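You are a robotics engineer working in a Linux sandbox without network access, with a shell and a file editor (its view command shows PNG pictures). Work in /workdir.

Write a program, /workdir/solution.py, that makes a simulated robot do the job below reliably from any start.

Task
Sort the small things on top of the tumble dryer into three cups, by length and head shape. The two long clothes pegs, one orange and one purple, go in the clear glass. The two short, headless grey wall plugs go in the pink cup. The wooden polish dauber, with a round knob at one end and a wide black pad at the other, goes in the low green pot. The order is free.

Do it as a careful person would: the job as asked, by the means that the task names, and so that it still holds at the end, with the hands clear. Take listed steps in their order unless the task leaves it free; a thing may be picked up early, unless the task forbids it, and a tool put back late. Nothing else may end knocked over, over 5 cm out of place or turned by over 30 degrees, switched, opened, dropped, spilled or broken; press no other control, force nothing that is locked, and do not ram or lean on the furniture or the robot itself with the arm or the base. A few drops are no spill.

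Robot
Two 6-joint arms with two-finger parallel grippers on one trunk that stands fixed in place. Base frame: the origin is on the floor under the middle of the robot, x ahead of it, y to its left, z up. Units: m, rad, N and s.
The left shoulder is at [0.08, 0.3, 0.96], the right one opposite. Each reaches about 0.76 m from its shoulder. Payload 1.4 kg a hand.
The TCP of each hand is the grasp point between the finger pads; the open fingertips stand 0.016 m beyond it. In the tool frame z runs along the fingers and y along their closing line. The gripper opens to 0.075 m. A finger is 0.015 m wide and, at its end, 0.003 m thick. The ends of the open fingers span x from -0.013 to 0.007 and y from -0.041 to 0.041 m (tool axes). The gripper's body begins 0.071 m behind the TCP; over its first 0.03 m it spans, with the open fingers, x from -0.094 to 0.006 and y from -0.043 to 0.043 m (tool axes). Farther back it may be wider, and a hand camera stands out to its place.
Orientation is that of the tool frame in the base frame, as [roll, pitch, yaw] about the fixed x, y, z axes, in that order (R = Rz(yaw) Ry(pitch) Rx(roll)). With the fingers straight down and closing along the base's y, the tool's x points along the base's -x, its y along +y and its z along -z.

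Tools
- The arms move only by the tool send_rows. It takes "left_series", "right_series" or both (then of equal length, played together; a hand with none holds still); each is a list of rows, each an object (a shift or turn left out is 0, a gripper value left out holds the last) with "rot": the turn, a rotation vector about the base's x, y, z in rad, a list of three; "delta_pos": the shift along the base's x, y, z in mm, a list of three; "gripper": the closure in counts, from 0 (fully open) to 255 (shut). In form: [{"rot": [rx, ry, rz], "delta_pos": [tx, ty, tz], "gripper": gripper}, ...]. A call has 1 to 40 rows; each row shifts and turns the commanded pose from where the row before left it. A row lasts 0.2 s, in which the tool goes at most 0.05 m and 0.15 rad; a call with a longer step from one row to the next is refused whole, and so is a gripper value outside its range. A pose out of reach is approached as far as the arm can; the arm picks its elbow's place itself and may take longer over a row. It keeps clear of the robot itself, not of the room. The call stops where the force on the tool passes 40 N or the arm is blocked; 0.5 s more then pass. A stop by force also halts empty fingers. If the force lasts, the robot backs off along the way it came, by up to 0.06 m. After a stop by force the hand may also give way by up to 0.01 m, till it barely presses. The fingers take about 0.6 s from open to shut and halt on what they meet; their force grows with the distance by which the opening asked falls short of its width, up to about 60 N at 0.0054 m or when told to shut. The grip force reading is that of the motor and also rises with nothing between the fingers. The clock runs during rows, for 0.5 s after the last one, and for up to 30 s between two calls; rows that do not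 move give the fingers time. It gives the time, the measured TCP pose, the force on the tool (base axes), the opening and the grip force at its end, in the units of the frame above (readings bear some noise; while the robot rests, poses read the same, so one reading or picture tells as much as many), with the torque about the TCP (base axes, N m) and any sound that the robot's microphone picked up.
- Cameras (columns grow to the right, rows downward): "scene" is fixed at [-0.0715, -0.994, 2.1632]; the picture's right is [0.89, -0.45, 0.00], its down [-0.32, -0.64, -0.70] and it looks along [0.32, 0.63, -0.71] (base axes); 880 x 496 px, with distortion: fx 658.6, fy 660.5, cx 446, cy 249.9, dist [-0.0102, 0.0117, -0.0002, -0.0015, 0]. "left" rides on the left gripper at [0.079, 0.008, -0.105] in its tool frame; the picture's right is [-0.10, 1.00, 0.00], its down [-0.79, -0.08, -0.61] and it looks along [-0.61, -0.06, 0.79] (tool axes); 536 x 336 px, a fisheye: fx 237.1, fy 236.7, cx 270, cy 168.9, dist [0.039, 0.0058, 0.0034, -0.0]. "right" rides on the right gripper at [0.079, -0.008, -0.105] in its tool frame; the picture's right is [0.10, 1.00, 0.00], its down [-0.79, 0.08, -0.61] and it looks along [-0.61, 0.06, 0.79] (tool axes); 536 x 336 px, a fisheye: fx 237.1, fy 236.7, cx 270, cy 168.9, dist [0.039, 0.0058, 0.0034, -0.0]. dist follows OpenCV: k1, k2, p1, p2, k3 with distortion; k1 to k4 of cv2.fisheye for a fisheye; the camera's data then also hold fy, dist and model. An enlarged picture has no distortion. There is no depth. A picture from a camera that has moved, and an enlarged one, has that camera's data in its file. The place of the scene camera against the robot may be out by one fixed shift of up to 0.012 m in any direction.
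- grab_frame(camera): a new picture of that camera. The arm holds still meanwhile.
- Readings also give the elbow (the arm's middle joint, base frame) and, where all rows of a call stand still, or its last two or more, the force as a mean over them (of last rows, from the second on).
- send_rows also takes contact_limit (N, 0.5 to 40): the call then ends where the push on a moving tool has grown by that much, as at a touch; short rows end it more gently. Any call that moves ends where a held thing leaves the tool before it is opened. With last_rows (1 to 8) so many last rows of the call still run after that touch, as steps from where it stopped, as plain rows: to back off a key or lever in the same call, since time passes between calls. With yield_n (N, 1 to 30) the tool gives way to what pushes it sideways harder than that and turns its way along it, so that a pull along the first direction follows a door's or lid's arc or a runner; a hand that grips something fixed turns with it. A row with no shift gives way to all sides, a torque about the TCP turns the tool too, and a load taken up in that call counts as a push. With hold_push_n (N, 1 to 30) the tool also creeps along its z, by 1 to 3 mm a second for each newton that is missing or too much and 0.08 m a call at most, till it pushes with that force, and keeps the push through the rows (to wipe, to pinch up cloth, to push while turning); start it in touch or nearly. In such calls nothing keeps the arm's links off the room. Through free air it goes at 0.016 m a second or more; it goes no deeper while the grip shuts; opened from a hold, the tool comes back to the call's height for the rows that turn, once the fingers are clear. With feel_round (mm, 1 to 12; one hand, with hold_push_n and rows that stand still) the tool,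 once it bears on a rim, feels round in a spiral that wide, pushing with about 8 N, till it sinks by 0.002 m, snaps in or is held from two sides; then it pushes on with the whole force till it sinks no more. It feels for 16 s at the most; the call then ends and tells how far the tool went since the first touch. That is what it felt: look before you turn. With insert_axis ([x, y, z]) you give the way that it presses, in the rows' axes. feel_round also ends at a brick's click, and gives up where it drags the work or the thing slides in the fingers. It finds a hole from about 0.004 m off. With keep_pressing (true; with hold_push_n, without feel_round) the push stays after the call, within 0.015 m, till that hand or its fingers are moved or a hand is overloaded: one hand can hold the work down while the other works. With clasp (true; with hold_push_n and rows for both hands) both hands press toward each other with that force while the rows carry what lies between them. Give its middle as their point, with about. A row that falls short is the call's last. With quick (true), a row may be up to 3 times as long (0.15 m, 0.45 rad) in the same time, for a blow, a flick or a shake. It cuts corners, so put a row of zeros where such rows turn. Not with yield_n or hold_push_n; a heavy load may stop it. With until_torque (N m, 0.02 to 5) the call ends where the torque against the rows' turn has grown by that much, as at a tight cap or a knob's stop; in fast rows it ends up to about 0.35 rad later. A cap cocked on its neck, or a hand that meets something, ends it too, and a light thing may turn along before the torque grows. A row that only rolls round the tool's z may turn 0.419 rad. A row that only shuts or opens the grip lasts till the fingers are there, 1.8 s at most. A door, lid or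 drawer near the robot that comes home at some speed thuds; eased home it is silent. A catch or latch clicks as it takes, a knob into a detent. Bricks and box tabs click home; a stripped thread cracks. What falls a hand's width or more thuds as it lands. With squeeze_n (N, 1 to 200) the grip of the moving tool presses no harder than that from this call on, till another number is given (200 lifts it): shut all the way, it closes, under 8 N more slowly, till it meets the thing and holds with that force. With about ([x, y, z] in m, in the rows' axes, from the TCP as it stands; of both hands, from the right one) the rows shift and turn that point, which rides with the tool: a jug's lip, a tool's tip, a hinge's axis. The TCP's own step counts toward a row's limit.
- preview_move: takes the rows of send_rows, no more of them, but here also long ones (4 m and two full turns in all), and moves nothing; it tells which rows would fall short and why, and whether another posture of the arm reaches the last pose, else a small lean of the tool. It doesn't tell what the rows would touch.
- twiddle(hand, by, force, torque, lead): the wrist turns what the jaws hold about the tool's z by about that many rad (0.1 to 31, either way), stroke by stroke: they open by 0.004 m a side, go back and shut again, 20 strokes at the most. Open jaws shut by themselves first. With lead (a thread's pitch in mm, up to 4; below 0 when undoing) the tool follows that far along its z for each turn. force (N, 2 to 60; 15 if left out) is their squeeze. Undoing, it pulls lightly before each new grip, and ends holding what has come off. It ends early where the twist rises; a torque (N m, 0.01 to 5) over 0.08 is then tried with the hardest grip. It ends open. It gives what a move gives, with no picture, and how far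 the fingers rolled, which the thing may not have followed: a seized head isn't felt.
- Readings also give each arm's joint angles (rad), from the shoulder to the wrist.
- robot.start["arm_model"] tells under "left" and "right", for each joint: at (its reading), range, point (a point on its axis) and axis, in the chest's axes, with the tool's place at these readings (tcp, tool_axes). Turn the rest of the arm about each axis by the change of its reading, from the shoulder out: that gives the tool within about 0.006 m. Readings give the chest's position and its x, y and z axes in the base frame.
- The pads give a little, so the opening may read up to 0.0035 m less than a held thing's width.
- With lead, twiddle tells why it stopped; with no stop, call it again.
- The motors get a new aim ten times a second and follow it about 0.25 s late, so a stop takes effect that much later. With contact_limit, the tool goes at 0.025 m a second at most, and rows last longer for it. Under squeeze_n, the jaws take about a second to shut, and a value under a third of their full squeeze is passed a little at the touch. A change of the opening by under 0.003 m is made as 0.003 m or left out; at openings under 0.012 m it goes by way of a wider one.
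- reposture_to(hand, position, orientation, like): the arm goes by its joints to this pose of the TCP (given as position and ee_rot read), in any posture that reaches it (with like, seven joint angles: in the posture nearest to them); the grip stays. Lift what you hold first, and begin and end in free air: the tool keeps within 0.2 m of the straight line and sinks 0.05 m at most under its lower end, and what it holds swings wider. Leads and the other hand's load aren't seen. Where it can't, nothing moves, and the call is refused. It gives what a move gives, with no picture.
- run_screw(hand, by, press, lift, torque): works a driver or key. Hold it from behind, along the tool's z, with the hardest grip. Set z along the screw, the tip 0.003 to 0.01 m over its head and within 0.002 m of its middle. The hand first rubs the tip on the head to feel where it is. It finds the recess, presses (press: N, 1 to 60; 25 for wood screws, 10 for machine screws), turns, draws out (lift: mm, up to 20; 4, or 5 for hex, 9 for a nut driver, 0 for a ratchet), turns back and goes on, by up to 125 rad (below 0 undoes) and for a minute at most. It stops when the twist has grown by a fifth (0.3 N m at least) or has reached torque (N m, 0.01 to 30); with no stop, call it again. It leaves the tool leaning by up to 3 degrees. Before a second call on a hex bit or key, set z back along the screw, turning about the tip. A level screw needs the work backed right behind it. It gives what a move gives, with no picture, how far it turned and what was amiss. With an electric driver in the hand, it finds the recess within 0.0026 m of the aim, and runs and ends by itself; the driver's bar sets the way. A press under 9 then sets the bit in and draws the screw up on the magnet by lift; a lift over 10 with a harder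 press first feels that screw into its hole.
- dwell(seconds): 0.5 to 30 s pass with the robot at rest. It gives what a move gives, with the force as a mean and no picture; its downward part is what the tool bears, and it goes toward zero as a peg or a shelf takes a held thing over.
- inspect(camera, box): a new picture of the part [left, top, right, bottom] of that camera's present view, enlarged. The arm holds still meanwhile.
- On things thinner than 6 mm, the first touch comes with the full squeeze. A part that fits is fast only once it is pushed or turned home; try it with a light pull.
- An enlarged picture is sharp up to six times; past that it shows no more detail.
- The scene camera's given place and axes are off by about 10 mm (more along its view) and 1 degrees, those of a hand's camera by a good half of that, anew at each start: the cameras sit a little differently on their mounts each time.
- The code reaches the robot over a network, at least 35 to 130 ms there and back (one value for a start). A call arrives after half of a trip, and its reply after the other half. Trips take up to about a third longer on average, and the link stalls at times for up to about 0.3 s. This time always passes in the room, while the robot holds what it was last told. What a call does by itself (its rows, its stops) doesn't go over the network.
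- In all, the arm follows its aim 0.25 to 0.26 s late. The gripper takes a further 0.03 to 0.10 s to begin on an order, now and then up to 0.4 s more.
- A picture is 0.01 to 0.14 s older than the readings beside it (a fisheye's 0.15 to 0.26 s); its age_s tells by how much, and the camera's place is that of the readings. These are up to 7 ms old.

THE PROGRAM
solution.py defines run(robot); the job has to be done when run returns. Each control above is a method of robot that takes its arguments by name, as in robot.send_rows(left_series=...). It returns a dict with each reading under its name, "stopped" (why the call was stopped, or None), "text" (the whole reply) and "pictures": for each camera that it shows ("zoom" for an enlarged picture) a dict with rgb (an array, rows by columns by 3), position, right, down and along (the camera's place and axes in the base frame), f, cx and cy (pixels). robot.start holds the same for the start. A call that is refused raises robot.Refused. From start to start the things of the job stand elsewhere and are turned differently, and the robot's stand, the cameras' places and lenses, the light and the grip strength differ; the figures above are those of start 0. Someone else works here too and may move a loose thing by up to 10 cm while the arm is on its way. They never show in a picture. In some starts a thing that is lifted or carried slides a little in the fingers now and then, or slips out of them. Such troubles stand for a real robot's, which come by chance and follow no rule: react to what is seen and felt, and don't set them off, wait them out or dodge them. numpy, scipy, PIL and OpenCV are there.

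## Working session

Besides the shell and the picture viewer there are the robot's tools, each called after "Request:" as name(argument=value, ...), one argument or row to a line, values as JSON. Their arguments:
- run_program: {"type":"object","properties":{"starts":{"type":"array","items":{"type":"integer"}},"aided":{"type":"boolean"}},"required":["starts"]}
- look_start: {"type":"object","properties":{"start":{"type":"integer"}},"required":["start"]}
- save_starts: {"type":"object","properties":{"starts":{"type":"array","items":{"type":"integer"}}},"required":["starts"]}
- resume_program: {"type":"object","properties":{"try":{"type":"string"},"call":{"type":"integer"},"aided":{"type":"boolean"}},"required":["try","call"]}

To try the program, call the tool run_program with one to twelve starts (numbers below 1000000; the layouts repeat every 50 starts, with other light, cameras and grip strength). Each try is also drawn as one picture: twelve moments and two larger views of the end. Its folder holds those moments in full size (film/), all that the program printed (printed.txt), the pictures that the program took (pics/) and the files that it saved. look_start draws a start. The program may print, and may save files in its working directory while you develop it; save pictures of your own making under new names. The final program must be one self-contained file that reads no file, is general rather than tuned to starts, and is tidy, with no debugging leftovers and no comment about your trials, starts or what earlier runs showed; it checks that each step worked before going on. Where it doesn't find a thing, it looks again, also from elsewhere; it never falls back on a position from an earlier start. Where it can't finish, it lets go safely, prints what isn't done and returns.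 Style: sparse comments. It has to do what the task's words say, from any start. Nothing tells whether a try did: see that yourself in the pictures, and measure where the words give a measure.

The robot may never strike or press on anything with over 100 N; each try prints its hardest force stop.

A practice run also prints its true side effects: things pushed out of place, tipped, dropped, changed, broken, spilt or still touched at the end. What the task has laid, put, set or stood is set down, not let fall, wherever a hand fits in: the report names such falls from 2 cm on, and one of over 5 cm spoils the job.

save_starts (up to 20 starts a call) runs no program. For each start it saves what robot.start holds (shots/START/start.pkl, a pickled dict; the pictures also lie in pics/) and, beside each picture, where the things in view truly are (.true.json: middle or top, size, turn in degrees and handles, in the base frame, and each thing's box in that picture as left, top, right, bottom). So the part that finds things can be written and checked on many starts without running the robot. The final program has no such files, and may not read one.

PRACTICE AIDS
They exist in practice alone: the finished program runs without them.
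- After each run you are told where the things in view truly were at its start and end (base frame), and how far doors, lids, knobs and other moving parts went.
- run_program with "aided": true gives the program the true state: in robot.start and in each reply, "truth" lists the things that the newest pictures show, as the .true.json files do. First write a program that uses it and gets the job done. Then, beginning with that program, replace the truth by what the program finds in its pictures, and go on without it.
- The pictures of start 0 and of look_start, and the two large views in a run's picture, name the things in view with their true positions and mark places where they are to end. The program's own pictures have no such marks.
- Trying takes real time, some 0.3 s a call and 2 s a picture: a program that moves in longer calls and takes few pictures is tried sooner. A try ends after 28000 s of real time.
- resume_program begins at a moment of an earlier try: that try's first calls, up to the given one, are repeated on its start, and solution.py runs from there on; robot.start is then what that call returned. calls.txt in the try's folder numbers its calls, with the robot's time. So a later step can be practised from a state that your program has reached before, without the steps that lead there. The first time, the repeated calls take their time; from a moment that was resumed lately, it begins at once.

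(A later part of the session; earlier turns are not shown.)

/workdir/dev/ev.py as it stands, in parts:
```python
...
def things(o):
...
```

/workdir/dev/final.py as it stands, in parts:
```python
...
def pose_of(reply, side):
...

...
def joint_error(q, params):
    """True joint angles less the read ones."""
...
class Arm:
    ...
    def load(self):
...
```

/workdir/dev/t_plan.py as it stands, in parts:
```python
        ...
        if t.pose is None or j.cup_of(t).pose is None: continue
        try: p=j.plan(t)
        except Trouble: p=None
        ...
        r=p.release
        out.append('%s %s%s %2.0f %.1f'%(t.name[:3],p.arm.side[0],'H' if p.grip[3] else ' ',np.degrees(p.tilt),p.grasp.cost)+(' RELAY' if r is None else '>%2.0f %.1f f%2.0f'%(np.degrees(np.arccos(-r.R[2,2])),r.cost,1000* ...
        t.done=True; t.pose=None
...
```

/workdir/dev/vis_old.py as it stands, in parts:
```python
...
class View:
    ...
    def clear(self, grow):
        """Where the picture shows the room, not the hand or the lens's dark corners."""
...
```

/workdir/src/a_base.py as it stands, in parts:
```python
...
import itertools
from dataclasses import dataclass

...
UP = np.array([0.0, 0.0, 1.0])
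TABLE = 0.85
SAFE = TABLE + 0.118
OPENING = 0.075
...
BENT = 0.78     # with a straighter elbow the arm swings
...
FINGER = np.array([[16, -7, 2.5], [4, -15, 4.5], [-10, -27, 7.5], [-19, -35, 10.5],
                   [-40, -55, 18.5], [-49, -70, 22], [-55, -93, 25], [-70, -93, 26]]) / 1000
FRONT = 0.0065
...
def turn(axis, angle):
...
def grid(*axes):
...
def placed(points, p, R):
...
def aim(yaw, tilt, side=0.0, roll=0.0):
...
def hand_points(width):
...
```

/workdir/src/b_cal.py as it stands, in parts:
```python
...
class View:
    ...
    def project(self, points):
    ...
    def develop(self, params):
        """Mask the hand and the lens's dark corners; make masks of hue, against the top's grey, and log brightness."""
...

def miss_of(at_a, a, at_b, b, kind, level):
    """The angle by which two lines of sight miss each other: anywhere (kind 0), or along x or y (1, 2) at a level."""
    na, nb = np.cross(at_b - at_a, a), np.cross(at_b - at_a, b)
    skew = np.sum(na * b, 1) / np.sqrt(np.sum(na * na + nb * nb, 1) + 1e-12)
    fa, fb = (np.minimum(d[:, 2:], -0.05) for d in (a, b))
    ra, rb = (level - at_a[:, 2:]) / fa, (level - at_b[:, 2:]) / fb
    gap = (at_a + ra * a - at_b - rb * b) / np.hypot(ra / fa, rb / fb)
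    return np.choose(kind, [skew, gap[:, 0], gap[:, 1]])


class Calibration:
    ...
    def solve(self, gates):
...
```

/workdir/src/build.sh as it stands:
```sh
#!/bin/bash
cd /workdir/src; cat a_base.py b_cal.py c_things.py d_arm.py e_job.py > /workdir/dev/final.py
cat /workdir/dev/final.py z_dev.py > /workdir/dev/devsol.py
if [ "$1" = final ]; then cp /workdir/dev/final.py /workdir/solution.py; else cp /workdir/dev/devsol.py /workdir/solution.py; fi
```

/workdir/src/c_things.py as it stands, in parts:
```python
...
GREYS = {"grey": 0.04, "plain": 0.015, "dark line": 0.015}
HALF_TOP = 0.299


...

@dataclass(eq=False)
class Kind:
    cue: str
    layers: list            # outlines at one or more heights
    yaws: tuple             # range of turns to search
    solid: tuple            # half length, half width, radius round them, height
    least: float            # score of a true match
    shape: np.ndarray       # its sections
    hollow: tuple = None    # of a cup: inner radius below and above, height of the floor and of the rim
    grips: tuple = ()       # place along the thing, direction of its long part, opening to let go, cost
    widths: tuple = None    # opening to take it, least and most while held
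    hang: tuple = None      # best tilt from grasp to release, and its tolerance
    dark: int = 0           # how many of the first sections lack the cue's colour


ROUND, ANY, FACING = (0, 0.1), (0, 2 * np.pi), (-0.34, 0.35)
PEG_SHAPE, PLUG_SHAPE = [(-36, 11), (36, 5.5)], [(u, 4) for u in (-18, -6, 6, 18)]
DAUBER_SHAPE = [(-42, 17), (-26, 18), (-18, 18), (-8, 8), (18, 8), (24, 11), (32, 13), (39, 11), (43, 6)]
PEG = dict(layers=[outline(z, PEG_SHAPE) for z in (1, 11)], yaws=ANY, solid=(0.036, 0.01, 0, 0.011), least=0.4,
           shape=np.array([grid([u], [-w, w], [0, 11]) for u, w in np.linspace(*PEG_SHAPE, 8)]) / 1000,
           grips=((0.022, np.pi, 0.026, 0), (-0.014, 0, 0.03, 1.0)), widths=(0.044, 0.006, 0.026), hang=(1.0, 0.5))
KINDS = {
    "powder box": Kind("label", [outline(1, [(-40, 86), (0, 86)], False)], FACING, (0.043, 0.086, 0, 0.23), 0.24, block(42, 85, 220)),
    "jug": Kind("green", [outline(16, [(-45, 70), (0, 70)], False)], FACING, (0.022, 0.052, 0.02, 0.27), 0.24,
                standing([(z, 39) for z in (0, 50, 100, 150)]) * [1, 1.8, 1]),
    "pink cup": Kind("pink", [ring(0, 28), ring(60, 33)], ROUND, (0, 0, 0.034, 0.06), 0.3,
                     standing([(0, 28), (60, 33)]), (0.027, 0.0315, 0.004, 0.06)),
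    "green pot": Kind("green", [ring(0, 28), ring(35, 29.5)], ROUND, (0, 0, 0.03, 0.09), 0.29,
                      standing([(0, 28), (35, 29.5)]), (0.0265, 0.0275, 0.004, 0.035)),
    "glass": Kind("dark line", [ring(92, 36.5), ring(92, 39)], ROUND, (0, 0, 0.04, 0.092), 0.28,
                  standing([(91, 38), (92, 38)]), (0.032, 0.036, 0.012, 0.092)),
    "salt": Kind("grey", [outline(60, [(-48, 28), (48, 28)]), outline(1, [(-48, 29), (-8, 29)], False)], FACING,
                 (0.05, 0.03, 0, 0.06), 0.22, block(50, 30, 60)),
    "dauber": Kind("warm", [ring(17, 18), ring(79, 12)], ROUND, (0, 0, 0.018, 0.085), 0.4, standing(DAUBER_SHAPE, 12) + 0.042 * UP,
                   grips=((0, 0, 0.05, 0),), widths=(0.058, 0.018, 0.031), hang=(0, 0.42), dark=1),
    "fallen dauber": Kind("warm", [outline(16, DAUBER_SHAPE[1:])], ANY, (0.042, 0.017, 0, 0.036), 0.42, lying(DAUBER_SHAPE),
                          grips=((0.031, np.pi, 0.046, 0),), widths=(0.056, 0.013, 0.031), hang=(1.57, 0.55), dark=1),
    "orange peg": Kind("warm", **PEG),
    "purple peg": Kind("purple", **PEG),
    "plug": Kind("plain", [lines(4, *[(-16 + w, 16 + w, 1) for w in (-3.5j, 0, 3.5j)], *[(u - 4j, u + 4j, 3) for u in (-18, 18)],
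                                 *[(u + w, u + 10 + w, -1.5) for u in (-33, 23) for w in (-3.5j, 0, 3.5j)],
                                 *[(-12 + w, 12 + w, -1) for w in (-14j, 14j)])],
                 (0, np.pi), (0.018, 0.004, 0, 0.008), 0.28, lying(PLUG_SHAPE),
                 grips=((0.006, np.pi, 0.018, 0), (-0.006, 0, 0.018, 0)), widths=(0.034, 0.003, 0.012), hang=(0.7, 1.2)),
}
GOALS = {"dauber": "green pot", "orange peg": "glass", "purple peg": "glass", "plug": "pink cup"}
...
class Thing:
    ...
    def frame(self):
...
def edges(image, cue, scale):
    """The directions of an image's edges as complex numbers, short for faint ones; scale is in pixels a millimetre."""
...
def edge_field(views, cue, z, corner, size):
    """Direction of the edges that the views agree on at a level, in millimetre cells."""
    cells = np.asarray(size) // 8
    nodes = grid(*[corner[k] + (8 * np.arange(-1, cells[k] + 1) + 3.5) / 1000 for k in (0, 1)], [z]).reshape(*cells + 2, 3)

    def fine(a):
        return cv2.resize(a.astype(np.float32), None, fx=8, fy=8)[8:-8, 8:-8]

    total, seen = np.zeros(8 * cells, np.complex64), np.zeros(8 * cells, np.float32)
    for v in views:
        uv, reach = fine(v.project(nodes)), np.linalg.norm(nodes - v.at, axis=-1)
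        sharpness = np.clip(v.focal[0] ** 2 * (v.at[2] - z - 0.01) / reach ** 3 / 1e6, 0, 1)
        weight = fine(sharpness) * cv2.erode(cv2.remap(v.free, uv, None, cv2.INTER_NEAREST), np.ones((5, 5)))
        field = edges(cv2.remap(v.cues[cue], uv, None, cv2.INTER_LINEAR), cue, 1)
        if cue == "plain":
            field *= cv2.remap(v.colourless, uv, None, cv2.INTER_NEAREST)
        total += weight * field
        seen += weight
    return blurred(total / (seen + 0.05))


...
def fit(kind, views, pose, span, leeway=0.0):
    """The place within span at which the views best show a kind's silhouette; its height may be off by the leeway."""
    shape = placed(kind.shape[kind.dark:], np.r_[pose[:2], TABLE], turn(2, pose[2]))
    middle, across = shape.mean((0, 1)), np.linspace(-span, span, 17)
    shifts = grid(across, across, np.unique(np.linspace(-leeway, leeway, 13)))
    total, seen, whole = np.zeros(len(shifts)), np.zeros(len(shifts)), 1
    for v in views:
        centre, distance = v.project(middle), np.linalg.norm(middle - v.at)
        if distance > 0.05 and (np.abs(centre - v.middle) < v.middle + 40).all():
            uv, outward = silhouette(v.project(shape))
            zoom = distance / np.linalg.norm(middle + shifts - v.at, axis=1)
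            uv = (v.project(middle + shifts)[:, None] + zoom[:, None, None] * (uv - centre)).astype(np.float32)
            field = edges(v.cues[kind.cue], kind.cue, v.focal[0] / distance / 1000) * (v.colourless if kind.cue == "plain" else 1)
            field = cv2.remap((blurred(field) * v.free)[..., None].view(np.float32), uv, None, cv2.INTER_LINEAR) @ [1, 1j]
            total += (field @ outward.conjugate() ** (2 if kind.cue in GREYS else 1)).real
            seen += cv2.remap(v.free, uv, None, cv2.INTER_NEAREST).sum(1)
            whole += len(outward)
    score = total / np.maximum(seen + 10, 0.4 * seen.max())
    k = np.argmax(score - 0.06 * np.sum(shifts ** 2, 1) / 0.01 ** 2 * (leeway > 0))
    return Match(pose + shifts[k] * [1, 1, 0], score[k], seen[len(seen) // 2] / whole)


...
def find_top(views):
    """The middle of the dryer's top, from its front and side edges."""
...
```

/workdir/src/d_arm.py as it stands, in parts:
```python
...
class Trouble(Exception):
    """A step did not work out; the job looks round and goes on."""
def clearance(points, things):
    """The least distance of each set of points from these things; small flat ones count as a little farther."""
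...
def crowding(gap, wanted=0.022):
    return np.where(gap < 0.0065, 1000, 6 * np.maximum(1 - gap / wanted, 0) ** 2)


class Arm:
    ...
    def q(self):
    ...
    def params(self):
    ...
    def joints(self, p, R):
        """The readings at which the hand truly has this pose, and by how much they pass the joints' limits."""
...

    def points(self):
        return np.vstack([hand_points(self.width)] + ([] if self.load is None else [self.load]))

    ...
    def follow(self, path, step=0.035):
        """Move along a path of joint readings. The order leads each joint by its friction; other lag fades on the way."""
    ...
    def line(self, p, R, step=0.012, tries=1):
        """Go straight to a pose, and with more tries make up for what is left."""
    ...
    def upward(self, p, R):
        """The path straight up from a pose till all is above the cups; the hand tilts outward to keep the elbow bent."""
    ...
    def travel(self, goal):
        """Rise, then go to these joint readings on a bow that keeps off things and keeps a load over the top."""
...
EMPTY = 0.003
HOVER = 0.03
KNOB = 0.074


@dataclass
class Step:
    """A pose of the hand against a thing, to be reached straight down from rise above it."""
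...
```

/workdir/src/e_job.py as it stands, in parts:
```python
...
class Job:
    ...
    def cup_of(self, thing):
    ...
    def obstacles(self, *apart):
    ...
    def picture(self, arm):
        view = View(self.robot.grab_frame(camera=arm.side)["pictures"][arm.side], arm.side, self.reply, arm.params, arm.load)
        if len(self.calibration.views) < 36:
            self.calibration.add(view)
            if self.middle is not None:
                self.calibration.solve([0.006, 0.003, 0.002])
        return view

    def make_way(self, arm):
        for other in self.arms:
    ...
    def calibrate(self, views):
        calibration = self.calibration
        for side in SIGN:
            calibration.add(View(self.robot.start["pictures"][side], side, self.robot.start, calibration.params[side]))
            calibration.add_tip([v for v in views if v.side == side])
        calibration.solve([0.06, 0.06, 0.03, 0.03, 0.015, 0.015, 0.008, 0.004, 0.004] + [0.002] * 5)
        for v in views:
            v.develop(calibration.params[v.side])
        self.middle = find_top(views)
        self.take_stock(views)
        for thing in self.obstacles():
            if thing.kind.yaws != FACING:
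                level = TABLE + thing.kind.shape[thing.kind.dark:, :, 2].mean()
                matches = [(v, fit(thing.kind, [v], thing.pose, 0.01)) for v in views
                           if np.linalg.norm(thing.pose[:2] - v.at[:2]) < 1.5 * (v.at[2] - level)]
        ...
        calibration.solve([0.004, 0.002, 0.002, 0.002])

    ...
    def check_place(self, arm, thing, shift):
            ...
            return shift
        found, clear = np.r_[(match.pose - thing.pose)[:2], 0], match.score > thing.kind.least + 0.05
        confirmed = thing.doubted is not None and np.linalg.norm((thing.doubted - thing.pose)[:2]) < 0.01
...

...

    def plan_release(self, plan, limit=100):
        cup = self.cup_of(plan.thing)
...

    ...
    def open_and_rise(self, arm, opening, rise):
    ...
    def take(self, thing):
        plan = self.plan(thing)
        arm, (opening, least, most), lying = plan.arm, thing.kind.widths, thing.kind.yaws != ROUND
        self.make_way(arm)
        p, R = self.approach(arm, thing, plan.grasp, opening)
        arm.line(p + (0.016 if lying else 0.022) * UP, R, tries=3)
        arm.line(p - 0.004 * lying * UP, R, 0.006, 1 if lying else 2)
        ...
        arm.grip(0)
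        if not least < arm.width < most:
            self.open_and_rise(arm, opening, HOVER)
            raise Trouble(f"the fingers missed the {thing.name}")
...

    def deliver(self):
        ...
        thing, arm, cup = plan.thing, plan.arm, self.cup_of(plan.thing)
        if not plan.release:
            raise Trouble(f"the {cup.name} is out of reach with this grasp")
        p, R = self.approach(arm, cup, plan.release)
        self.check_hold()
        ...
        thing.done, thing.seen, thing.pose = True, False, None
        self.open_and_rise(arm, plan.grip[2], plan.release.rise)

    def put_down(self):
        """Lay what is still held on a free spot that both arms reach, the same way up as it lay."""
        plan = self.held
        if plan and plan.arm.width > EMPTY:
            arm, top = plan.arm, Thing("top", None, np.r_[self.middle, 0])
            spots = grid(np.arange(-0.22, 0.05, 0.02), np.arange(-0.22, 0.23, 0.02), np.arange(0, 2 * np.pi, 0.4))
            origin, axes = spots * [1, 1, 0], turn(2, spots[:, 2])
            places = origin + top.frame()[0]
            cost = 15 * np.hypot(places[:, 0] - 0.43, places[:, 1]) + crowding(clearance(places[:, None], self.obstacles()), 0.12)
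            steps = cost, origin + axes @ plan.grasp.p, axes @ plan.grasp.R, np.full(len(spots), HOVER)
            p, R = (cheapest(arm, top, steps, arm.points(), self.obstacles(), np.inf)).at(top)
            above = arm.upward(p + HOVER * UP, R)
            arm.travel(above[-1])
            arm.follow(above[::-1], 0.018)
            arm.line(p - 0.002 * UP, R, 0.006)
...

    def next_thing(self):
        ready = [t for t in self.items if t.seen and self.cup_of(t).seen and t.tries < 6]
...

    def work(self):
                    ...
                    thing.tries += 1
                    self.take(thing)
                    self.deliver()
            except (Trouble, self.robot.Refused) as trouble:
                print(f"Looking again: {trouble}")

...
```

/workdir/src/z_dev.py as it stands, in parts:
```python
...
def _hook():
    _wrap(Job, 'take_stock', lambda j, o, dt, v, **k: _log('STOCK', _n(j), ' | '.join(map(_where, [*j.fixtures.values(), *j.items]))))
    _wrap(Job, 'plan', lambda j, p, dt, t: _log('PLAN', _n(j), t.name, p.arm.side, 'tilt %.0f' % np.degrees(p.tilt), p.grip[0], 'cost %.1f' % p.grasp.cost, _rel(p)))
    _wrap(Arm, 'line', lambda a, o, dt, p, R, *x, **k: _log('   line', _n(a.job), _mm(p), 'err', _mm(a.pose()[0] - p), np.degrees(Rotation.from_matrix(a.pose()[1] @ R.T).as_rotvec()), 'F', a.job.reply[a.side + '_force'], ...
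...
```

```bash
cd /workdir/dev; python3 - <<'E'
import pickle,numpy as np
from final import *
from ev import things
np.set_printoptions(precision=1,suppress=True,linewidth=200)
st,calls=pickle.load(open('/workdir/runs/011_start15/calls.pkl','rb'))
for d in pickle.load(open('/workdir/runs/011_start15/looks.pkl','rb'))[-4:]:
    p,R=pose_of(d['reply'],d['side']); print(d['i'],'read',p*1000,'model',d['p']*1000,np.degrees(Rotation.from_matrix(d['R']@R.T).as_rotvec()),things(calls[d['i']-1][2]).get('grey wall plug'),np.degrees(d['q']),np.degrees(joint_error(d['q'],d['params'])), d['params'][:12].round(3)*100)
E
grep -n "def joint_error" -A10 final.py; grep -n "^ARM_SPREAD" -A2 final.py v008.py
```

```text
115 read [ 477.   141.2 1000.8] model [475.4 145.9 994.3] [ 2.2  5.8 -4.4] [(array([478., 142., 854.]), 0), (array([746., 215., 858.]), 90)] [-22.1  33.2  56.1  81.3  17.9 -86.5] [ 0.2  0.9 -0.5  4.4 -0.7  4.7] [ 0.4  1.  -0.9  7.6 -1.   8.3  0.   1.4 -0.1  2.1 -2.6  0. ]
117 read [480.9 141.6 903.6] model [478.6 146.5 897.8] [ 2.1  5.8 -4.3] [(array([478., 142., 854.]), 0), (array([746., 215., 858.]), 90)] [-21.8  34.7  75.7  62.2  17.8 -86. ] [ 0.2  0.9 -0.5  4.4 -0.6  4.7] [ 0.4  1.  -0.9  7.6 -0.9  8.3  0.   1.4 -0.1  2.3 -2.5  0. ]
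124 read [ 738.3  220.4 1051.7] model [ 747.7  223.  1026.8] [ 4.6  4.5 -2. ] [(array([ 750.,  220., 1020.]), 49), (array([746., 215., 858.]), 90)] [-5.9 50.1 43.7 15.7 -2.6 -3.3] [ 0.2  1.1 -0.5  4.6 -0.5  4.7] [ 0.4  1.  -0.9  7.6 -0.9  8.2  0.   1.4 -0.1  2.2 -2.4  0. ]
126 read [739.  216.7 981.1] model [746.9 219.6 956.6] [ 4.5  4.5 -2.3] [(array([750., 219., 950.]), 46), (array([746., 215., 858.]), 90)] [-6.2 51.6 54.6  6.4 -2.5 -3.2] [ 0.2  1.1 -0.6  4.7 -0.5  4.7] [ 0.4  1.  -1.   7.8 -1.   8.2  0.   1.4 -0.2  2.3 -2.5  0. ]
125:def joint_error(q, params):
126-    """True joint angles less the read ones."""
127-    yaw, a, b, c, s, roll = np.moveaxis(q, -1, 0)
128-    tilt = np.pi - a - b - c
129-    hand = 0.2 * np.sin(tilt)
130-    fore = hand + FORE * np.sin(a + b - KINK)
131-    across = 0.05 * np.tanh(8 * s * np.cos(tilt)) + 0.1 * s * np.cos(tilt)
132-    load = np.stack([0 * yaw, fore + UPPER * np.sin(a), fore, hand, across, 0 * yaw], -1)
133-    return params[..., :6] + params[..., 6:12] * load
134-
135-
final.py:118:ARM_SPREAD = np.r_[np.radians([0.6, 0.5, 0.6, 2.5, 2.5, 2.0, 0.01, 0.5, 0.5, 1.5, 1.5, 0.01]),
final.py-119-                   [0.005] * 3, np.radians([0.4] * 3), 0.003, 0.003, 0.006]
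final.py-120-VIEW_SPREAD = np.r_[[0.0005] * 3, np.radians([0.1] * 3)]
--
v008.py:117:ARM_SPREAD = np.r_[np.radians([0.6, 0.5, 0.6, 2.5, 2.5, 2.0, 0.01, 0.5, 0.5, 1.5, 1.5, 0.01]),
v008.py-118-                   [0.005] * 3, np.radians([0.4] * 3), 0.003, 0.003, 0.006]
v008.py-119-VIEW_SPREAD = np.r_[[0.0005] * 3, np.radians([0.1] * 3)]
```

```bash
cd /workdir/dev; grep -A20 'PLAN.*orange' ../runs/011_start68/log.txt | cut -c1-150 | head -22; python3 sl2.py 011_start68 right 52 68 orange; python3 pk.py 011_start68:53,60,62:z
```

```text
PLAN @47 orange peg right tilt -26 0.022 cost 3.4 rel 1.4 tilt 41 z 79 foot 14
   grip @50 0.044 0.0441 0.0
   see @51 orange peg score 0.70 share 0.99 shift [0.  1.8] elbow 1.30
   see @53 orange peg score 0.70 share 0.99 shift [0.  1.8] elbow 1.58
   line @54 [484.  -92.7 883.5] err [-0.6 -0.   1.1] [-0.3  0.1 -0.3] F [0.6, 0.2, 1.7] w 0.0441
   line @55 [484.  -92.7 863.5] err [ 0.2 -0.1  5.4] [ 0.2 -0.1  0. ] F [-0.1, -0.1, 4.7] w 0.0441
   grip @56 0 0.009 34.8
   line @57 [484.  -92.7 897.5] err [ 0.1 -0.  -0.8] [-0.6 -0.  -0. ] F [0.5, -0.2, -2.0] w 0.009
   see @60 glass score 0.70 share 0.43 shift [0.  1.8] elbow 0.84
   see @62 glass score 0.72 share 0.70 shift [-3.5  0. ] elbow 0.96
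   line @63 [ 600.  -175.7 1021. ] err [0.8 0.1 0.5] [-0.1  0.   0.1] F [6.3, 1.6, 2.6] w 0.009
   line @64 [ 600.  -175.7  941.1] err [ 0.2 -0.9  2.4] [-0.  -0.4 -0.1] F [-0.3, 0.7, 1.4] w 0.009
   line @66 [ 600.  -175.7  929.1] err [5.3 1.7 8.4] [ 0.5 -1.8 -0.1] F [-0.7, 0.5, 3.2] w 0.009
   grip @67 0.026 0.0261 0.0
   line @68 [ 600.5 -175.1 1023.7] err [-1.4  0.7 -4. ] [0.1 0.3 0.2] F [-11.9, -3.6, -5.2] w 0.0261
PLAN @68 purple peg right tilt -17 -0.014 cost 1.3 rel 1.6 tilt 41 z 79 foot 24
   grip @70 0.044 0.0441 0.2
   see @71 purple peg score 0.67 share 0.99 shift [1.7 3.5] elbow 1.27
   see @73 purple peg score 0.64 share 0.99 shift [0.  3.5] elbow 1.22
   line @74 [ 397.3 -220.   883.4] err [-0.2 -0.1 -0.8] [-0.2  0.5  0.1] F [-1.2, -0.7, 1.2] w 0.0441
   line @75 [ 397.3 -220.   863.4] err [-0.9  0.2  6.7] [-0.1  0.   0.1] F [5.5, 2.0, 6.5] w 0.0441
52 8 q [32. 91. 45.] in hand [ 0.  6. 52.] t0 F [0. 1. 1.] w44.1
54 3 q [33. 93. 42.] in hand [ 7.  6. 38.] t0 F [1. 0. 2.] w44.1
55 5 q [34. 94. 39.] in hand [13.  6. 24.] t0 F [-0. -0.  5.] w44.1
56 1 q [35. 95. 38.] in hand [29.  0. 30.] t0 F [-5. -1.  3.] w9.0
57 7 q [32. 91. 45.] in hand [26.  1. 31.] t2 F [ 0. -0. -2.] w9.0
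58 6 q [29. 74. 65.] in hand [27.  1. 31.] t2 F [-2. -0. -4.] w9.0
59 22 q [38. 48. 51.] in hand [38. -3. 31.] t69 F [-6. -1. -2.] w9.0
61 3 q [36. 55. 46.] in hand [38. -3. 32.] t68 F [7. 2. 2.] w9.0
63 2 q [35. 56. 45.] in hand [39. -4. 32.] t69 F [6. 2. 3.] w9.0
64 11 q [34. 76. 26.] in hand [37. -3. 31.] t69 F [-0.  1.  1.] w9.0
65 4 q [34. 77. 23.] in hand [38. -4. 28.] t65 F [3. 1. 4.] w9.0
66 3 q [34. 78. 23.] in hand [38. -4. 27.] t64 F [-1.  0.  3.] w9.0
67 1 q [34. 78. 24.] in hand [37. -3. 34.] t34 F [-1. -1.  2.] w26.1
68 10 q [35. 57. 44.] in hand [96. -2. 99.] t34 F [-12.  -4.  -5.] w26.1
```

View /workdir/dev/m.png

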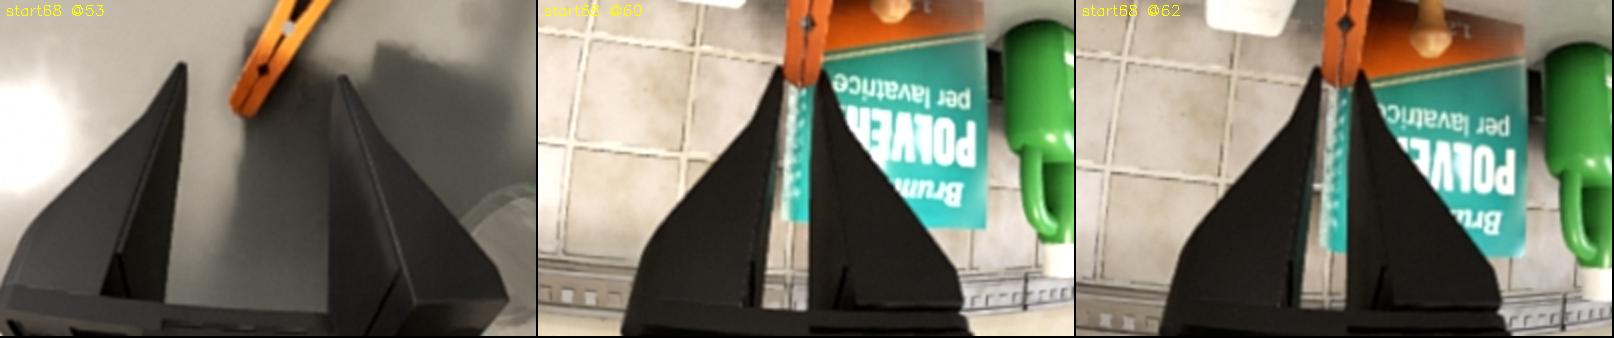

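```bash
cd /workdir/src && cat > /workdir/dev/ed.py <<'E'
def sub(f,a,b):
    s=open(f).read(); assert s.count(a)==1,(f,a,s.count(a)); open(f,'w').write(s.replace(a,b))
def between(f,a,b,new):
    s=open(f).read(); i=s.index(a); j=s.index(b,i) if b else len(s); open(f,'w').write(s[:i]+new+s[j:])
E
PYTHONPATH=/workdir/dev python3 - <<'E'
from ed import *
f='c_things.py'
sub(f,'''    grips: tuple = ()       # place along the thing, direction of its long part, opening to let go, cost
    widths: tuple = None    # opening to take it, least and most while held
    hang: tuple = None      # best tilt from grasp to release, and its tolerance
''','''    grips: tuple = ()       # place along the thing, direction towards the camera, cost
    widths: tuple = None    # wide and narrow opening; least and most while held
    hang: tuple = None      # best tilt from grasp to release, its tolerance and the cost at that
''')
sub(f,'''grips=((0.022, np.pi, 0.026, 0), (-0.014, 0, 0.03, 1.0)), widths=(0.044, 0.006, 0.026), hang=(1.0, 0.5))''',
 '''grips=((0.018, np.pi, 0), (0.018, 0, 0)), widths=(0.044, 0.027, 0.006, 0.024), hang=(1.0, 0.5, 1.5))''')
sub(f,'grips=((0, 0, 0.05, 0),), widths=(0.058, 0.018, 0.031), hang=(0, 0.42)','grips=((0, 0, 0),), widths=(0.058, 0.046, 0.018, 0.031), hang=(0, 0.6, 3.5)')
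sub(f,'grips=((0.031, np.pi, 0.046, 0),), widths=(0.056, 0.013, 0.031), hang=(1.57, 0.55)','grips=((0.031, np.pi, 0), (0.031, 0, 0)), widths=(0.056, 0.044, 0.013, 0.031), hang=(1.57, 0.6, 3.5)')
sub(f,'grips=((0.006, np.pi, 0.018, 0), (-0.006, 0, 0.018, 0)), widths=(0.034, 0.003, 0.012), hang=(0.7, 1.2)','grips=((0.006, np.pi, 0), (-0.006, 0, 0)), widths=(0.034, 0.019, 0.003, 0.012), hang=(0.7, 1.2, 1.5)')
s=open(f).read().replace(', np.pi, 0), (',', np.pi), (').replace('0.018, 0, 0))','0.018, 0))').replace('0.031, 0, 0))','0.031, 0))').replace('-0.006, 0, 0))','-0.006, 0))').replace('grips=((0, 0, 0),)','grips=((0, 0),)').replace('towards the camera, cost','towards the camera'); open(f,'w').write(s)
sub(f,'0.06 * np.sum(shifts ** 2, 1) / 0.01 ** 2 * (leeway > 0)','1200 * np.sum(shifts ** 2, 1) * (leeway > 0)')
sub(f,'HALF_TOP = 0.299\n','')
sub('a_base.py','TABLE = 0.85\n','TABLE, HALF_TOP = 0.85, 0.299\n')
f='b_cal.py'
sub(f,'''

def miss_of(''','''
    def confine(self, middle):
        """Keep the search for grey things off the top's edges."""
        side = 1 + 1j * np.linspace(-1, 1, 40)
        border = np.concatenate([side * 1j ** k for k in range(4)]) * (HALF_TOP - 0.006) + complex(*middle)
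        uv = self.project(np.c_[border.real, border.imag, np.full(len(border), TABLE)])
        self.colourless &= cv2.fillPoly(np.zeros_like(self.colourless), [uv.round().astype(np.int32)], 1)


def miss_of(''')
f='d_arm.py'
sub(f,'''    return np.where(gap < 0.0065, 1000, 6 * np.maximum(1 - gap / wanted, 0) ** 2)''',
'''    return np.where(gap < 0.002, 1000, 6 * np.maximum(1 - gap / wanted, 0) ** 2 + 4000 * np.maximum(0.007 - gap, 0))''')
sub(f,'''    def points(self):''','''    def strain(self, p, R, rise):
        """A cost for the arm's postures at a pose and at rise above it."""
        (q, excess), (risen, more) = self.joints(p, R), self.joints(p + np.multiply.outer(rise, UP), R)
        elbow = np.minimum(q[:, 2], risen[:, 2])
        cost = 0.4 * q[:, 4] ** 2 + 0.08 * q[:, 5] ** 2 + 3 * np.maximum(0.95 - elbow, 0) + 25 * np.maximum(BENT - elbow, 0)
        return np.where(excess + more > 0, np.inf, cost)

    def points(self):''')
between(f,'@dataclass\nclass Plan',None,'''@dataclass
class Plan:
    thing: Thing
    arm: Arm
    grip: tuple
    tilt: float
    load: np.ndarray        # the thing's points in the tool frame
    opening: float = None
    grasp: Step = None
    release: Step = None    # None if the thing first has to be laid elsewhere


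def cheapest(arm, thing, steps, points, obstacles, limit=100):
    """Of these steps (costs, places, axes, rises), the cheapest that the arm reaches with the hand clear."""
    cost, p, R, rise = steps
    origin, axes = thing.frame()
    at, turned = origin + p @ axes.T, axes @ R
    cost, best = cost + arm.strain(at, turned, rise), None
    for k in np.argsort(cost)[:60]:
        if cost[k] >= limit:
            break
        cloud = placed(points, at[k] + np.linspace(0, 0.09, 4)[:, None] * UP, turned[k])
        body = cloud[0, points[:, 2] < -0.06, 2].min() - TABLE
        overhang = np.abs(cloud[0, cloud[0, :, 2] < TABLE + 0.004, :2] - arm.job.middle).max(initial=0) - HALF_TOP
        total = cost[k] + crowding(min(clearance(cloud, obstacles).min(), body)) + np.clip(400 * (overhang + 0.008), 0, 6)
        if total < limit:
            best, limit = Step(total, p[k], R[k], rise[k]), total
    return best


def grasp_steps(kind, grip, tilt, opening):
    """Poses that take a thing at this grip and tilt; the first lies square to it."""
    if kind.yaws == ROUND:
        R = aim(np.arange(0, 2 * np.pi, 0.1), tilt)
        p, cost = KNOB * UP - R @ [-0.003, 0, 0.005], np.full(len(R), 0.5 * tilt ** 2)
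    else:
        skew, side = grid(np.outer(np.arange(5), [0.15, -0.15]).ravel()[1:], np.outer(np.arange(4), [0.09, -0.09]).ravel()[1:]).T
        R = aim(grip[1] + np.pi + skew, tilt, side)
        p = [grip[0], 0, 0] - R @ [0, 0, 0.012]
        p[:, 2] = -(R[:, 2] @ grid([FINGER[0, 1], FRONT], [-opening / 2, opening / 2], [FINGER[0, 0]]).T).min(1)
        cost = 18 * skew ** 2 + 60 * side ** 2 + 1.5 * tilt ** 2
    return cost + 100 * (kind.widths[0] - opening), p, R, np.full(len(R), HOVER)


def release_steps(plan, cup, filled):
    """Poses that hold the load as deep in a cup as the hand can go, for each tilt and from each side."""
    (below, above, floor, top), outside, margin = cup.kind.hollow, cup.kind.solid[2], 0.005
    (hang, tolerance, weight), floor = plan.thing.kind.hang, floor + filled
    tilts = np.arange(-0.3, 1.46, 0.05)
    tilts = tilts[np.abs(tilts - plan.tilt - hang) <= tolerance]
    cloud = placed(np.vstack([plan.load, hand_points(plan.thing.kind.widths[1])]), np.zeros(3), aim(0, tilts))
    load = cloud[:, :len(plan.load)]
    shifts = np.linspace(-0.026, 0.026, 27) - load[..., 0].mean(1, keepdims=True)
    radius = np.hypot(cloud[:, None, :, 0] + shifts[..., None], cloud[:, None, :, 1])
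    ground = np.interp(radius, [below - margin, above - margin, above - margin + 1e-4, outside + margin, outside + margin + 1e-4],
                       [floor, top, top + margin, top + margin, margin])
    height = (ground - cloud[:, None, :, 2]).max(-1)
    foot = height + load[..., 2].min(1, keepdims=True)
    widest = np.where((cloud[:, None, :, 2] + height[..., None] < top) & (radius < outside), radius, 0).max(-1)
    cost = 70 * (foot - floor) + 40 * widest + np.where(foot > top - 0.012, np.inf, 0)
    cost += (weight * ((tilts - plan.tilt - hang) / tolerance) ** 2 + 2 * np.maximum(tilts - 0.9, 0))[:, None]
    # For each tilt the best shift, and nearer ones in case the cup is hard to reach.
    k, j = np.unique([(k, j) for pull in (0, 100, 400) for k, j in enumerate((cost + pull * shifts).argmin(1))], axis=0).reshape(-1, 2).T.astype(int)
    yaws = np.arange(-1.6, 1.6, 0.08)[:, None]
    p = np.stack([shifts[k, j] * np.cos(yaws), shifts[k, j] * np.sin(yaws), height[k, j] + 0 * yaws], -1)
    return (cost[k, j] + 0 * yaws).ravel(), p.reshape(-1, 3), aim(yaws, tilts[k]).reshape(-1, 3, 3), (top + 0.014 - foot[k, j] + 0 * yaws).ravel()
''')
f='e_job.py'
sub(f,'''                self.calibration.solve([0.006, 0.003, 0.002])
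''','''                self.calibration.solve([0.006, 0.003, 0.002])
        if self.middle is not None:
            view.confine(self.middle)
''')
sub(f,'''        for v in views:
            v.develop(calibration.params[v.side])
        self.middle = find_top(views)
''','''        self.middle = find_top(views)
        for v in views:
            v.develop(calibration.params[v.side])
            v.confine(self.middle)
''')
sub(f,'match.score > thing.kind.least + 0.05','match.score > thing.kind.least')
between(f,'    def plan_release','    # Doing','''    def options(self, thing):
        kind = thing.kind
        tilts = np.arange(0, 1.35, 0.12) if kind.yaws == ROUND else np.arange(-0.45, 0.95, 0.15)
        for arm, grip, tilt in itertools.product(self.arms, kind.grips, tilts):
            _, p, R, _ = grasp_steps(kind, grip, tilt, kind.widths[0])
            yield Plan(thing, arm, grip, tilt, (kind.shape.reshape(-1, 3) - p[0]) @ R[0])

    def plan_release(self, plan, limit=100):
        cup = self.cup_of(plan.thing)
        filled = 0.006 * sum(t.done and self.cup_of(t) is cup for t in self.items)
        points = np.vstack([plan.load, hand_points(plan.thing.kind.widths[1])])
        # The thing's long part has to hang down in front of the fingers.
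        if plan.grip[0] * np.cos(plan.grip[1]) <= 0:
            return cheapest(plan.arm, cup, release_steps(plan, cup, filled), points, self.obstacles(plan.thing, cup), limit)

    def lay_steps(self, plans):
        """For each plan, the step that lays the thing where it is best taken for its cup, the same way up as it lay."""
        thing, yaws, top = plans[0].thing, np.arange(0, 2 * np.pi, 0.35), Thing("top", None, np.zeros(3))
        spots = grid(self.middle[0] + np.arange(-0.22, 0.1, 0.025), self.middle[1] + np.arange(-0.225, 0.23, 0.025), yaws)
        places, axes, onward = spots * [1, 1, 0], turn(2, spots[:, 2]), np.full(len(spots), HOPELESS)
        for then in self.options(thing):
            if release := self.plan_release(then):
                cost, p, R, rise = (a[0] for a in grasp_steps(thing.kind, then.grip, then.tilt, thing.kind.widths[0]))
                onward = np.minimum(onward, cost + release.cost + then.arm.strain(places + TABLE * UP + axes @ p, axes @ R, rise))
        if thing.kind.yaws == ROUND:
            onward = onward.reshape(-1, len(yaws)).min(1).repeat(len(yaws))
        cost = onward + crowding(clearance(places[:, None] + TABLE * UP, self.obstacles(thing)), 0.11)
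        return [cheapest(plan.arm, top, (cost, places + axes @ plan.grasp.p, axes @ plan.grasp.R, np.full(len(spots), HOVER)),
                         np.vstack([plan.load, hand_points(plan.opening)]), self.obstacles(thing)) for plan in plans]

    def plan(self, thing):
        """The best grasp with its release, or the best grasp to lay the thing elsewhere first."""
        plans = []
        for plan in self.options(thing):
            for opening in thing.kind.widths[:2]:
                steps = grasp_steps(thing.kind, plan.grip, plan.tilt, opening)
                if grasp := cheapest(plan.arm, thing, steps, hand_points(opening), self.obstacles(), plan.grasp.cost if plan.grasp else 100):
                    plan.grasp, plan.opening = grasp, opening
            plans += [plan] if plan.grasp else []
        plans.sort(key=lambda plan: plan.grasp.cost)
        best, limit = None, HOPELESS
        for plan in plans:
            if plan.grasp.cost < limit and (release := self.plan_release(plan, limit - plan.grasp.cost)):
                best, limit = replace(plan, release=release), plan.grasp.cost + release.cost
        if plans and limit > DETOUR + plans[0].grasp.cost + 1:
            for plan, lay in zip(plans, self.lay_steps(plans[:5])):
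                if lay and (cost := DETOUR * thing.tries + plan.grasp.cost + lay.cost) < limit:
                    best, limit = plan, cost
        if not best:
            raise Trouble(f"no way is found to take the {thing.name} to the {GOALS[thing.name]}")
        return best

''')
sub(f,'''arm, (opening, least, most), lying = plan.arm, thing.kind.widths, thing.kind.yaws != ROUND''','''arm, (least, most), lying = plan.arm, thing.kind.widths[2:], thing.kind.yaws != ROUND''')
sub(f,'plan.grasp, opening)\n','plan.grasp, plan.opening)\n')
sub(f,'self.open_and_rise(arm, opening, HOVER)','self.open_and_rise(arm, plan.opening, HOVER)')
sub(f,'''        if not plan.release:
            raise Trouble(f"the {cup.name} is out of reach with this grasp")
''','')
sub(f,'self.open_and_rise(arm, plan.grip[2], plan.release.rise)','self.open_and_rise(arm, thing.kind.widths[1], plan.release.rise)')
between(f,'    def put_down','    def next_thing','''    def put_down(self):
        """Lay what is still held on a free spot, or else back where it was."""
        plan = self.held
        if plan and plan.arm.width > EMPTY:
            arm, (step,) = plan.arm, self.lay_steps([plan])
            p, R = (step.p + TABLE * UP, step.R) if step else plan.grasp.at(plan.thing)
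            above = arm.upward(p + HOVER * UP, R)
            arm.travel(above[-1])
            arm.follow(above[::-1], 0.018)
            arm.line(p - 0.002 * UP, R, 0.006)
            self.open_and_rise(arm, plan.opening, HOVER)
        self.held = None

''')
sub(f,'''                    self.take(thing)
''','''                    self.take(thing)
                    if not self.held.release:
                        break
''')
sub('d_arm.py','KNOB = 0.074\n','KNOB = 0.074\nDETOUR, HOPELESS = 3, 60.0    # costs: of laying a thing down on the way, and of a plan not worth trying\n')
sub('a_base.py','from dataclasses import dataclass','from dataclasses import dataclass, replace')
sub('z_dev.py',"p.grip[0], 'cost","p.grip[0], 'open', p.opening, 'cost")
E
./build.sh; cd ../dev; python3 - <<'E'
from ed import *
sub('t_plan.py',"'H' if p.grip[3] else ' '","'n' if p.opening<t.kind.widths[0] else ' '")
sub('t_plan.py',"        try: p=j.plan(t)","        t.tries=1\n        try: p=j.plan(t)")
sub('t_plan.py',"' RELAY' if r is None","' RELAY %.1f'%j.lay_steps([p])[0].cost if r is None")
E
export OMP_NUM_THREADS=1 OPENBLAS_NUM_THREADS=1; (python3 t_plan.py 0 20 > p1.txt & python3 t_plan.py 20 40 > p2.txt; wait); cat p1.txt p2.txt | cut -c1-200
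```

```text
0 2s dau r  34 1.7>34 0.7 f 0 | ora r  -9 0.8 RELAY 2.9 | pur r  17 1.0>69 3.4 f30 | plu l   9 0.1>37 2.1 f16 | plu l  -9 0.4>26 1.2 f 9
1 2s dau l  34 1.7>34 0.7 f 0 | ora r  -9 1.4>63 3.5 f19 | pur r  -9 1.3>63 3.1 f19 | plu l  -26 1.0>34 1.5 f 6 | plu l  -17 2.3>34 1.2 f 8
2 1s dau r  48 1.8>54 1.0 f 0 | ora r  -9 0.2>46 2.1 f14 | pur r  -9 0.2>46 1.7 f14 | plu l  -26 1.4>43 2.0 f10 | plu l  -9 0.1>43 1.5 f13
3 2s dau r  55 2.0>54 0.8 f 0 | ora r  26 0.8>74 4.4 f35 | pur r  -26 1.5>40 1.2 f 6 | plu l  -17 0.8>52 2.5 f16 | plu l  -0 0.1>52 2.0 f19
4 2s dau l  69 2.2>80 5.4 f13 | ora r  34 0.7>77 5.2 f40 | pur r  -9 0.5>52 1.8 f15 | plu l  17 1.0>40 2.4 f19 | plu l  17 0.3>40 2.0 f19
5 2s dau r  34 1.7>37 0.8 f 0 | ora r  -9 1.9>46 2.1 f14 | pur r  -0 0.3 RELAY 1.8 | plu l  -0 0.3>29 1.9 f13 | plu l   9 0.1>37 1.7 f16
6 1s dau l  55 2.0>63 1.4 f 0 | ora r  34 0.8>77 5.2 f40 | pur r  -9 2.5>54 2.0 f16 | plu l   9 0.2>37 2.1 f16
7 2s dau l  55 2.0>57 1.0 f 0 | ora r  26 0.5>74 4.4 f35 | pur r  -0 0.2>52 2.2 f20 | plu l  -9 0.3>37 1.7 f11 | plu l   9 0.2>37 1.7 f16
8 2s dau l  48 1.8>52 0.8 f 0 | ora r  -26 3.2>43 1.8 f 6 | pur r  -0 0.9>52 2.2 f20 | plu l   9 0.2>37 2.1 f16 | plu l  -17 0.8>26 1.0 f 6
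9 2s dau l  21 1.4>26 0.9 f 0 | ora r  17 2.5>69 3.8 f30 | pur r  -0 0.8>52 2.2 f20 | plu l  17 0.3>37 2.4 f18 | plu l  -17 0.4>26 1.0 f 6
10 2s dau l  55 2.0>77 5.0 f14 | ora r  -9 0.8>63 3.2 f19 | pur r  -0 0.6>63 2.6 f22 | plu l  26 0.6>63 3.7 f35 | plu l   9 0.2>63 3.2 f30
12 1s dau r  55 2.0>54 0.8 f 0 | ora r  -0 1.2>52 2.6 f20 | pur r   9 0.5>63 2.8 f25 | plu l   9 0.2>37 2.1 f16 | plu l  -9 0.9>29 1.2 f 9
13 1s dau l  62 2.1>66 1.3 f 0 | ora r  -9 0.4>49 2.2 f14 | pur l  -9 2.6>63 2.7 f19 | plu l  26 0.9>40 2.7 f21 | plu l  -17 0.3>26 1.0 f 6
14 2s dau l  55 2.0>57 1.0 f 0 | ora r   9 0.2>72 3.6 f28 | pur r  -0 0.2 RELAY 3.6 | plu l  -9 0.3>37 1.7 f11 | plu l  -9 2.3>37 1.3 f11
15 2s dau l  55 2.0>74 4.1 f14 | ora r  -0 0.6>52 2.6 f20 | pur r  -17 0.6>46 1.5 f10 | plu l   9 0.3>63 3.8 f30 | plu l  26 0.5>63 3.5 f35
16 2s dau l  41 1.8>43 0.8 f 0 | ora r  17 0.7>69 3.8 f30 | pur r  -0 0.2>52 2.2 f20 | plu l  -17 0.4>32 1.5 f 7 | plu l  -17 0.3>32 1.1 f 7
17 2s dau r  62 2.1>66 1.3 f 0 | ora r  -17 3.3>46 1.9 f10 | pur r  -17 5.0>46 1.5 f10 | plu l  -17 0.4>32 1.5 f 7 | plu l  -17 0.6>32 1.1 f 7
18 3s dau r  62 2.1>66 1.7 f 0 | ora r  17 0.4 RELAY 2.3 | pur r  -9 0.8 RELAY 1.8 | plu l  17 0.5>52 2.6 f22 | plu l  -9 0.3>52 1.9 f17
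19 1s dau l  48 1.8>49 0.7 f 0 | ora l   9 0.4>69 3.6 f27 | pur r  -9 2.7>46 1.7 f14 | plu l  -9 0.3>26 1.6 f 9 | plu l  17 0.3>34 2.0 f18
20 1s dau l  48 1.8>49 0.7 f 0 | ora l  -9 1.1>60 3.0 f18 | pur l  -17 1.3>60 3.0 f16 | plu l  -17 0.4>29 1.4 f 6 | plu l  26 0.5>43 2.3 f22
21 2s dau l  62 2.1>63 1.3 f 0 | ora r  17 2.7>69 3.8 f30 | pur r  17 0.3>69 3.4 f30 | plu l  -9 0.1>32 1.7 f10 | plu l  -17 0.6>32 1.1 f 7
22 1s dau r  62 2.1>69 1.9 f 0 | ora r  17 1.3>69 3.8 f30 | pur r  -9 0.4>54 2.0 f16 | plu l  43 1.0>54 3.8 f36 | plu l  26 0.4>54 2.8 f31
23 2s dau l  48 1.8>52 0.8 f 0 | ora r  -26 1.6>32 1.4 f 4 | pur l  -9 1.0>60 2.7 f18 | plu l  -9 0.3>43 1.9 f13 | plu l  -9 0.2>43 1.5 f13
24 2s dau r  48 1.8>49 0.7 f 0 | ora r  -17 0.5>43 1.8 f 9 | pur r  -17 0.7>43 1.3 f 9 | plu l  -0 2.2>34 1.9 f14 | plu l   9 0.2>37 1.7 f16
25 2s dau l  48 1.8>49 0.7 f 0 | ora l  17 0.9>69 3.8 f30 | pur r  -26 1.3>32 1.1 f 6 | plu l   9 0.1>37 2.1 f16 | plu l  26 3.3>43 2.3 f22
26 2s dau l  48 1.8>52 0.8 f 0 | ora r   9 0.8>63 3.2 f25 | pur r  26 0.7>74 4.0 f35 | plu l  -17 0.4>29 1.4 f 6 | plu l  -9 2.0>29 1.2 f 9
27 2s dau l  48 1.8>49 0.7 f 0 | ora r  -0 0.5>54 2.6 f20 | pur r  -17 0.7>54 2.2 f13 | plu l  -0 0.2>46 2.2 f17 | plu l  -9 0.4>46 1.6 f14
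28 2s dau l  62 2.1>69 1.5 f 0 | ora r  -26 1.3>34 1.4 f 4 | pur r  -0 2.3 RELAY 1.8 | plu l  -0 0.2>29 1.9 f13 | plu l  17 2.5>34 2.0 f18
29 2s dau r  48 1.8>54 1.0 f 0 | ora r   9 0.4>63 3.2 f25 | pur r  -17 0.4>46 1.4 f10 | plu l  -9 0.3>37 1.7 f11 | plu l  -9 0.5>37 1.3 f11
30 3s dau r  69 2.2>80 5.4 f13 | ora r  -0 0.8>63 3.2 f22 | pur r  26 0.5>74 4.0 f35 | plu l  26 0.4>69 5.6 f43 | plu l  43 1.3>69 6.9 f43
31 2s dau l  62 2.1>72 2.7 f 0 | ora r   9 0.2 RELAY 2.6 | pur r   9 0.2 RELAY 2.2 | plu l  -26 0.8>40 1.8 f 9 | plu l  -0 0.1>40 1.6 f15
32 2s dau l  48 1.8>52 0.8 f 0 | ora r  26 1.1>74 4.4 f35 | pur r  -26 0.9>46 1.6 f 7 | plu l  -17 0.4>32 1.5 f 7 | plu l   9 2.2>37 1.7 f16
33 2s dau r  55 2.0>57 1.2 f 0 | ora l  43 1.8 RELAY 2.1 | pur r  17 0.4>69 3.4 f30 | plu l  17 0.3>54 2.9 f23 | plu l  -17 1.9>54 2.5 f18
34 1s dau r  55 2.0>69 2.4 f 0 | ora r  -26 1.6>34 1.4 f 4 | pur r  -17 1.0>40 1.3 f 9 | plu l  -9 0.3>32 1.7 f10 | plu l  26 1.0>43 2.3 f22
35 2s dau l  34 1.7>37 0.8 f 0 | ora r  -26 2.2>32 1.4 f 4 | pur r   9 0.3>63 2.8 f25 | plu l   9 0.2>37 2.1 f16 | plu l  -17 0.3>26 1.0 f 6
36 2s dau r  48 1.8>57 1.2 f 0 | ora r   9 0.2>63 3.2 f25 | pur r  -26 4.9>37 1.1 f 6 | plu l  -9 0.1>32 1.7 f10 | plu l  -17 0.5>32 1.1 f 7
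37 2s dau r  55 2.0>60 1.2 f 0 | ora r  -26 2.8>32 1.4 f 4 | pur l  -9 1.6>63 2.8 f19 | plu l   9 0.2>37 2.1 f16 | plu l  -0 0.1>29 1.5 f13
38 2s dau r  48 1.8>57 1.4 f 0 | ora r  -0 0.3>52 2.6 f20 | pur r  17 0.4>69 3.4 f30 | plu l  -9 0.5>40 1.8 f12 | plu l  -17 0.5>40 1.3 f10
39 2s dau l  55 2.0>54 0.8 f 0 | ora r  -9 1.8>46 2.1 f14 | pur l  34 0.7 RELAY 1.6 | plu l  -9 0.4>34 1.7 f10 | plu l  17 0.5>34 2.0 f18
```

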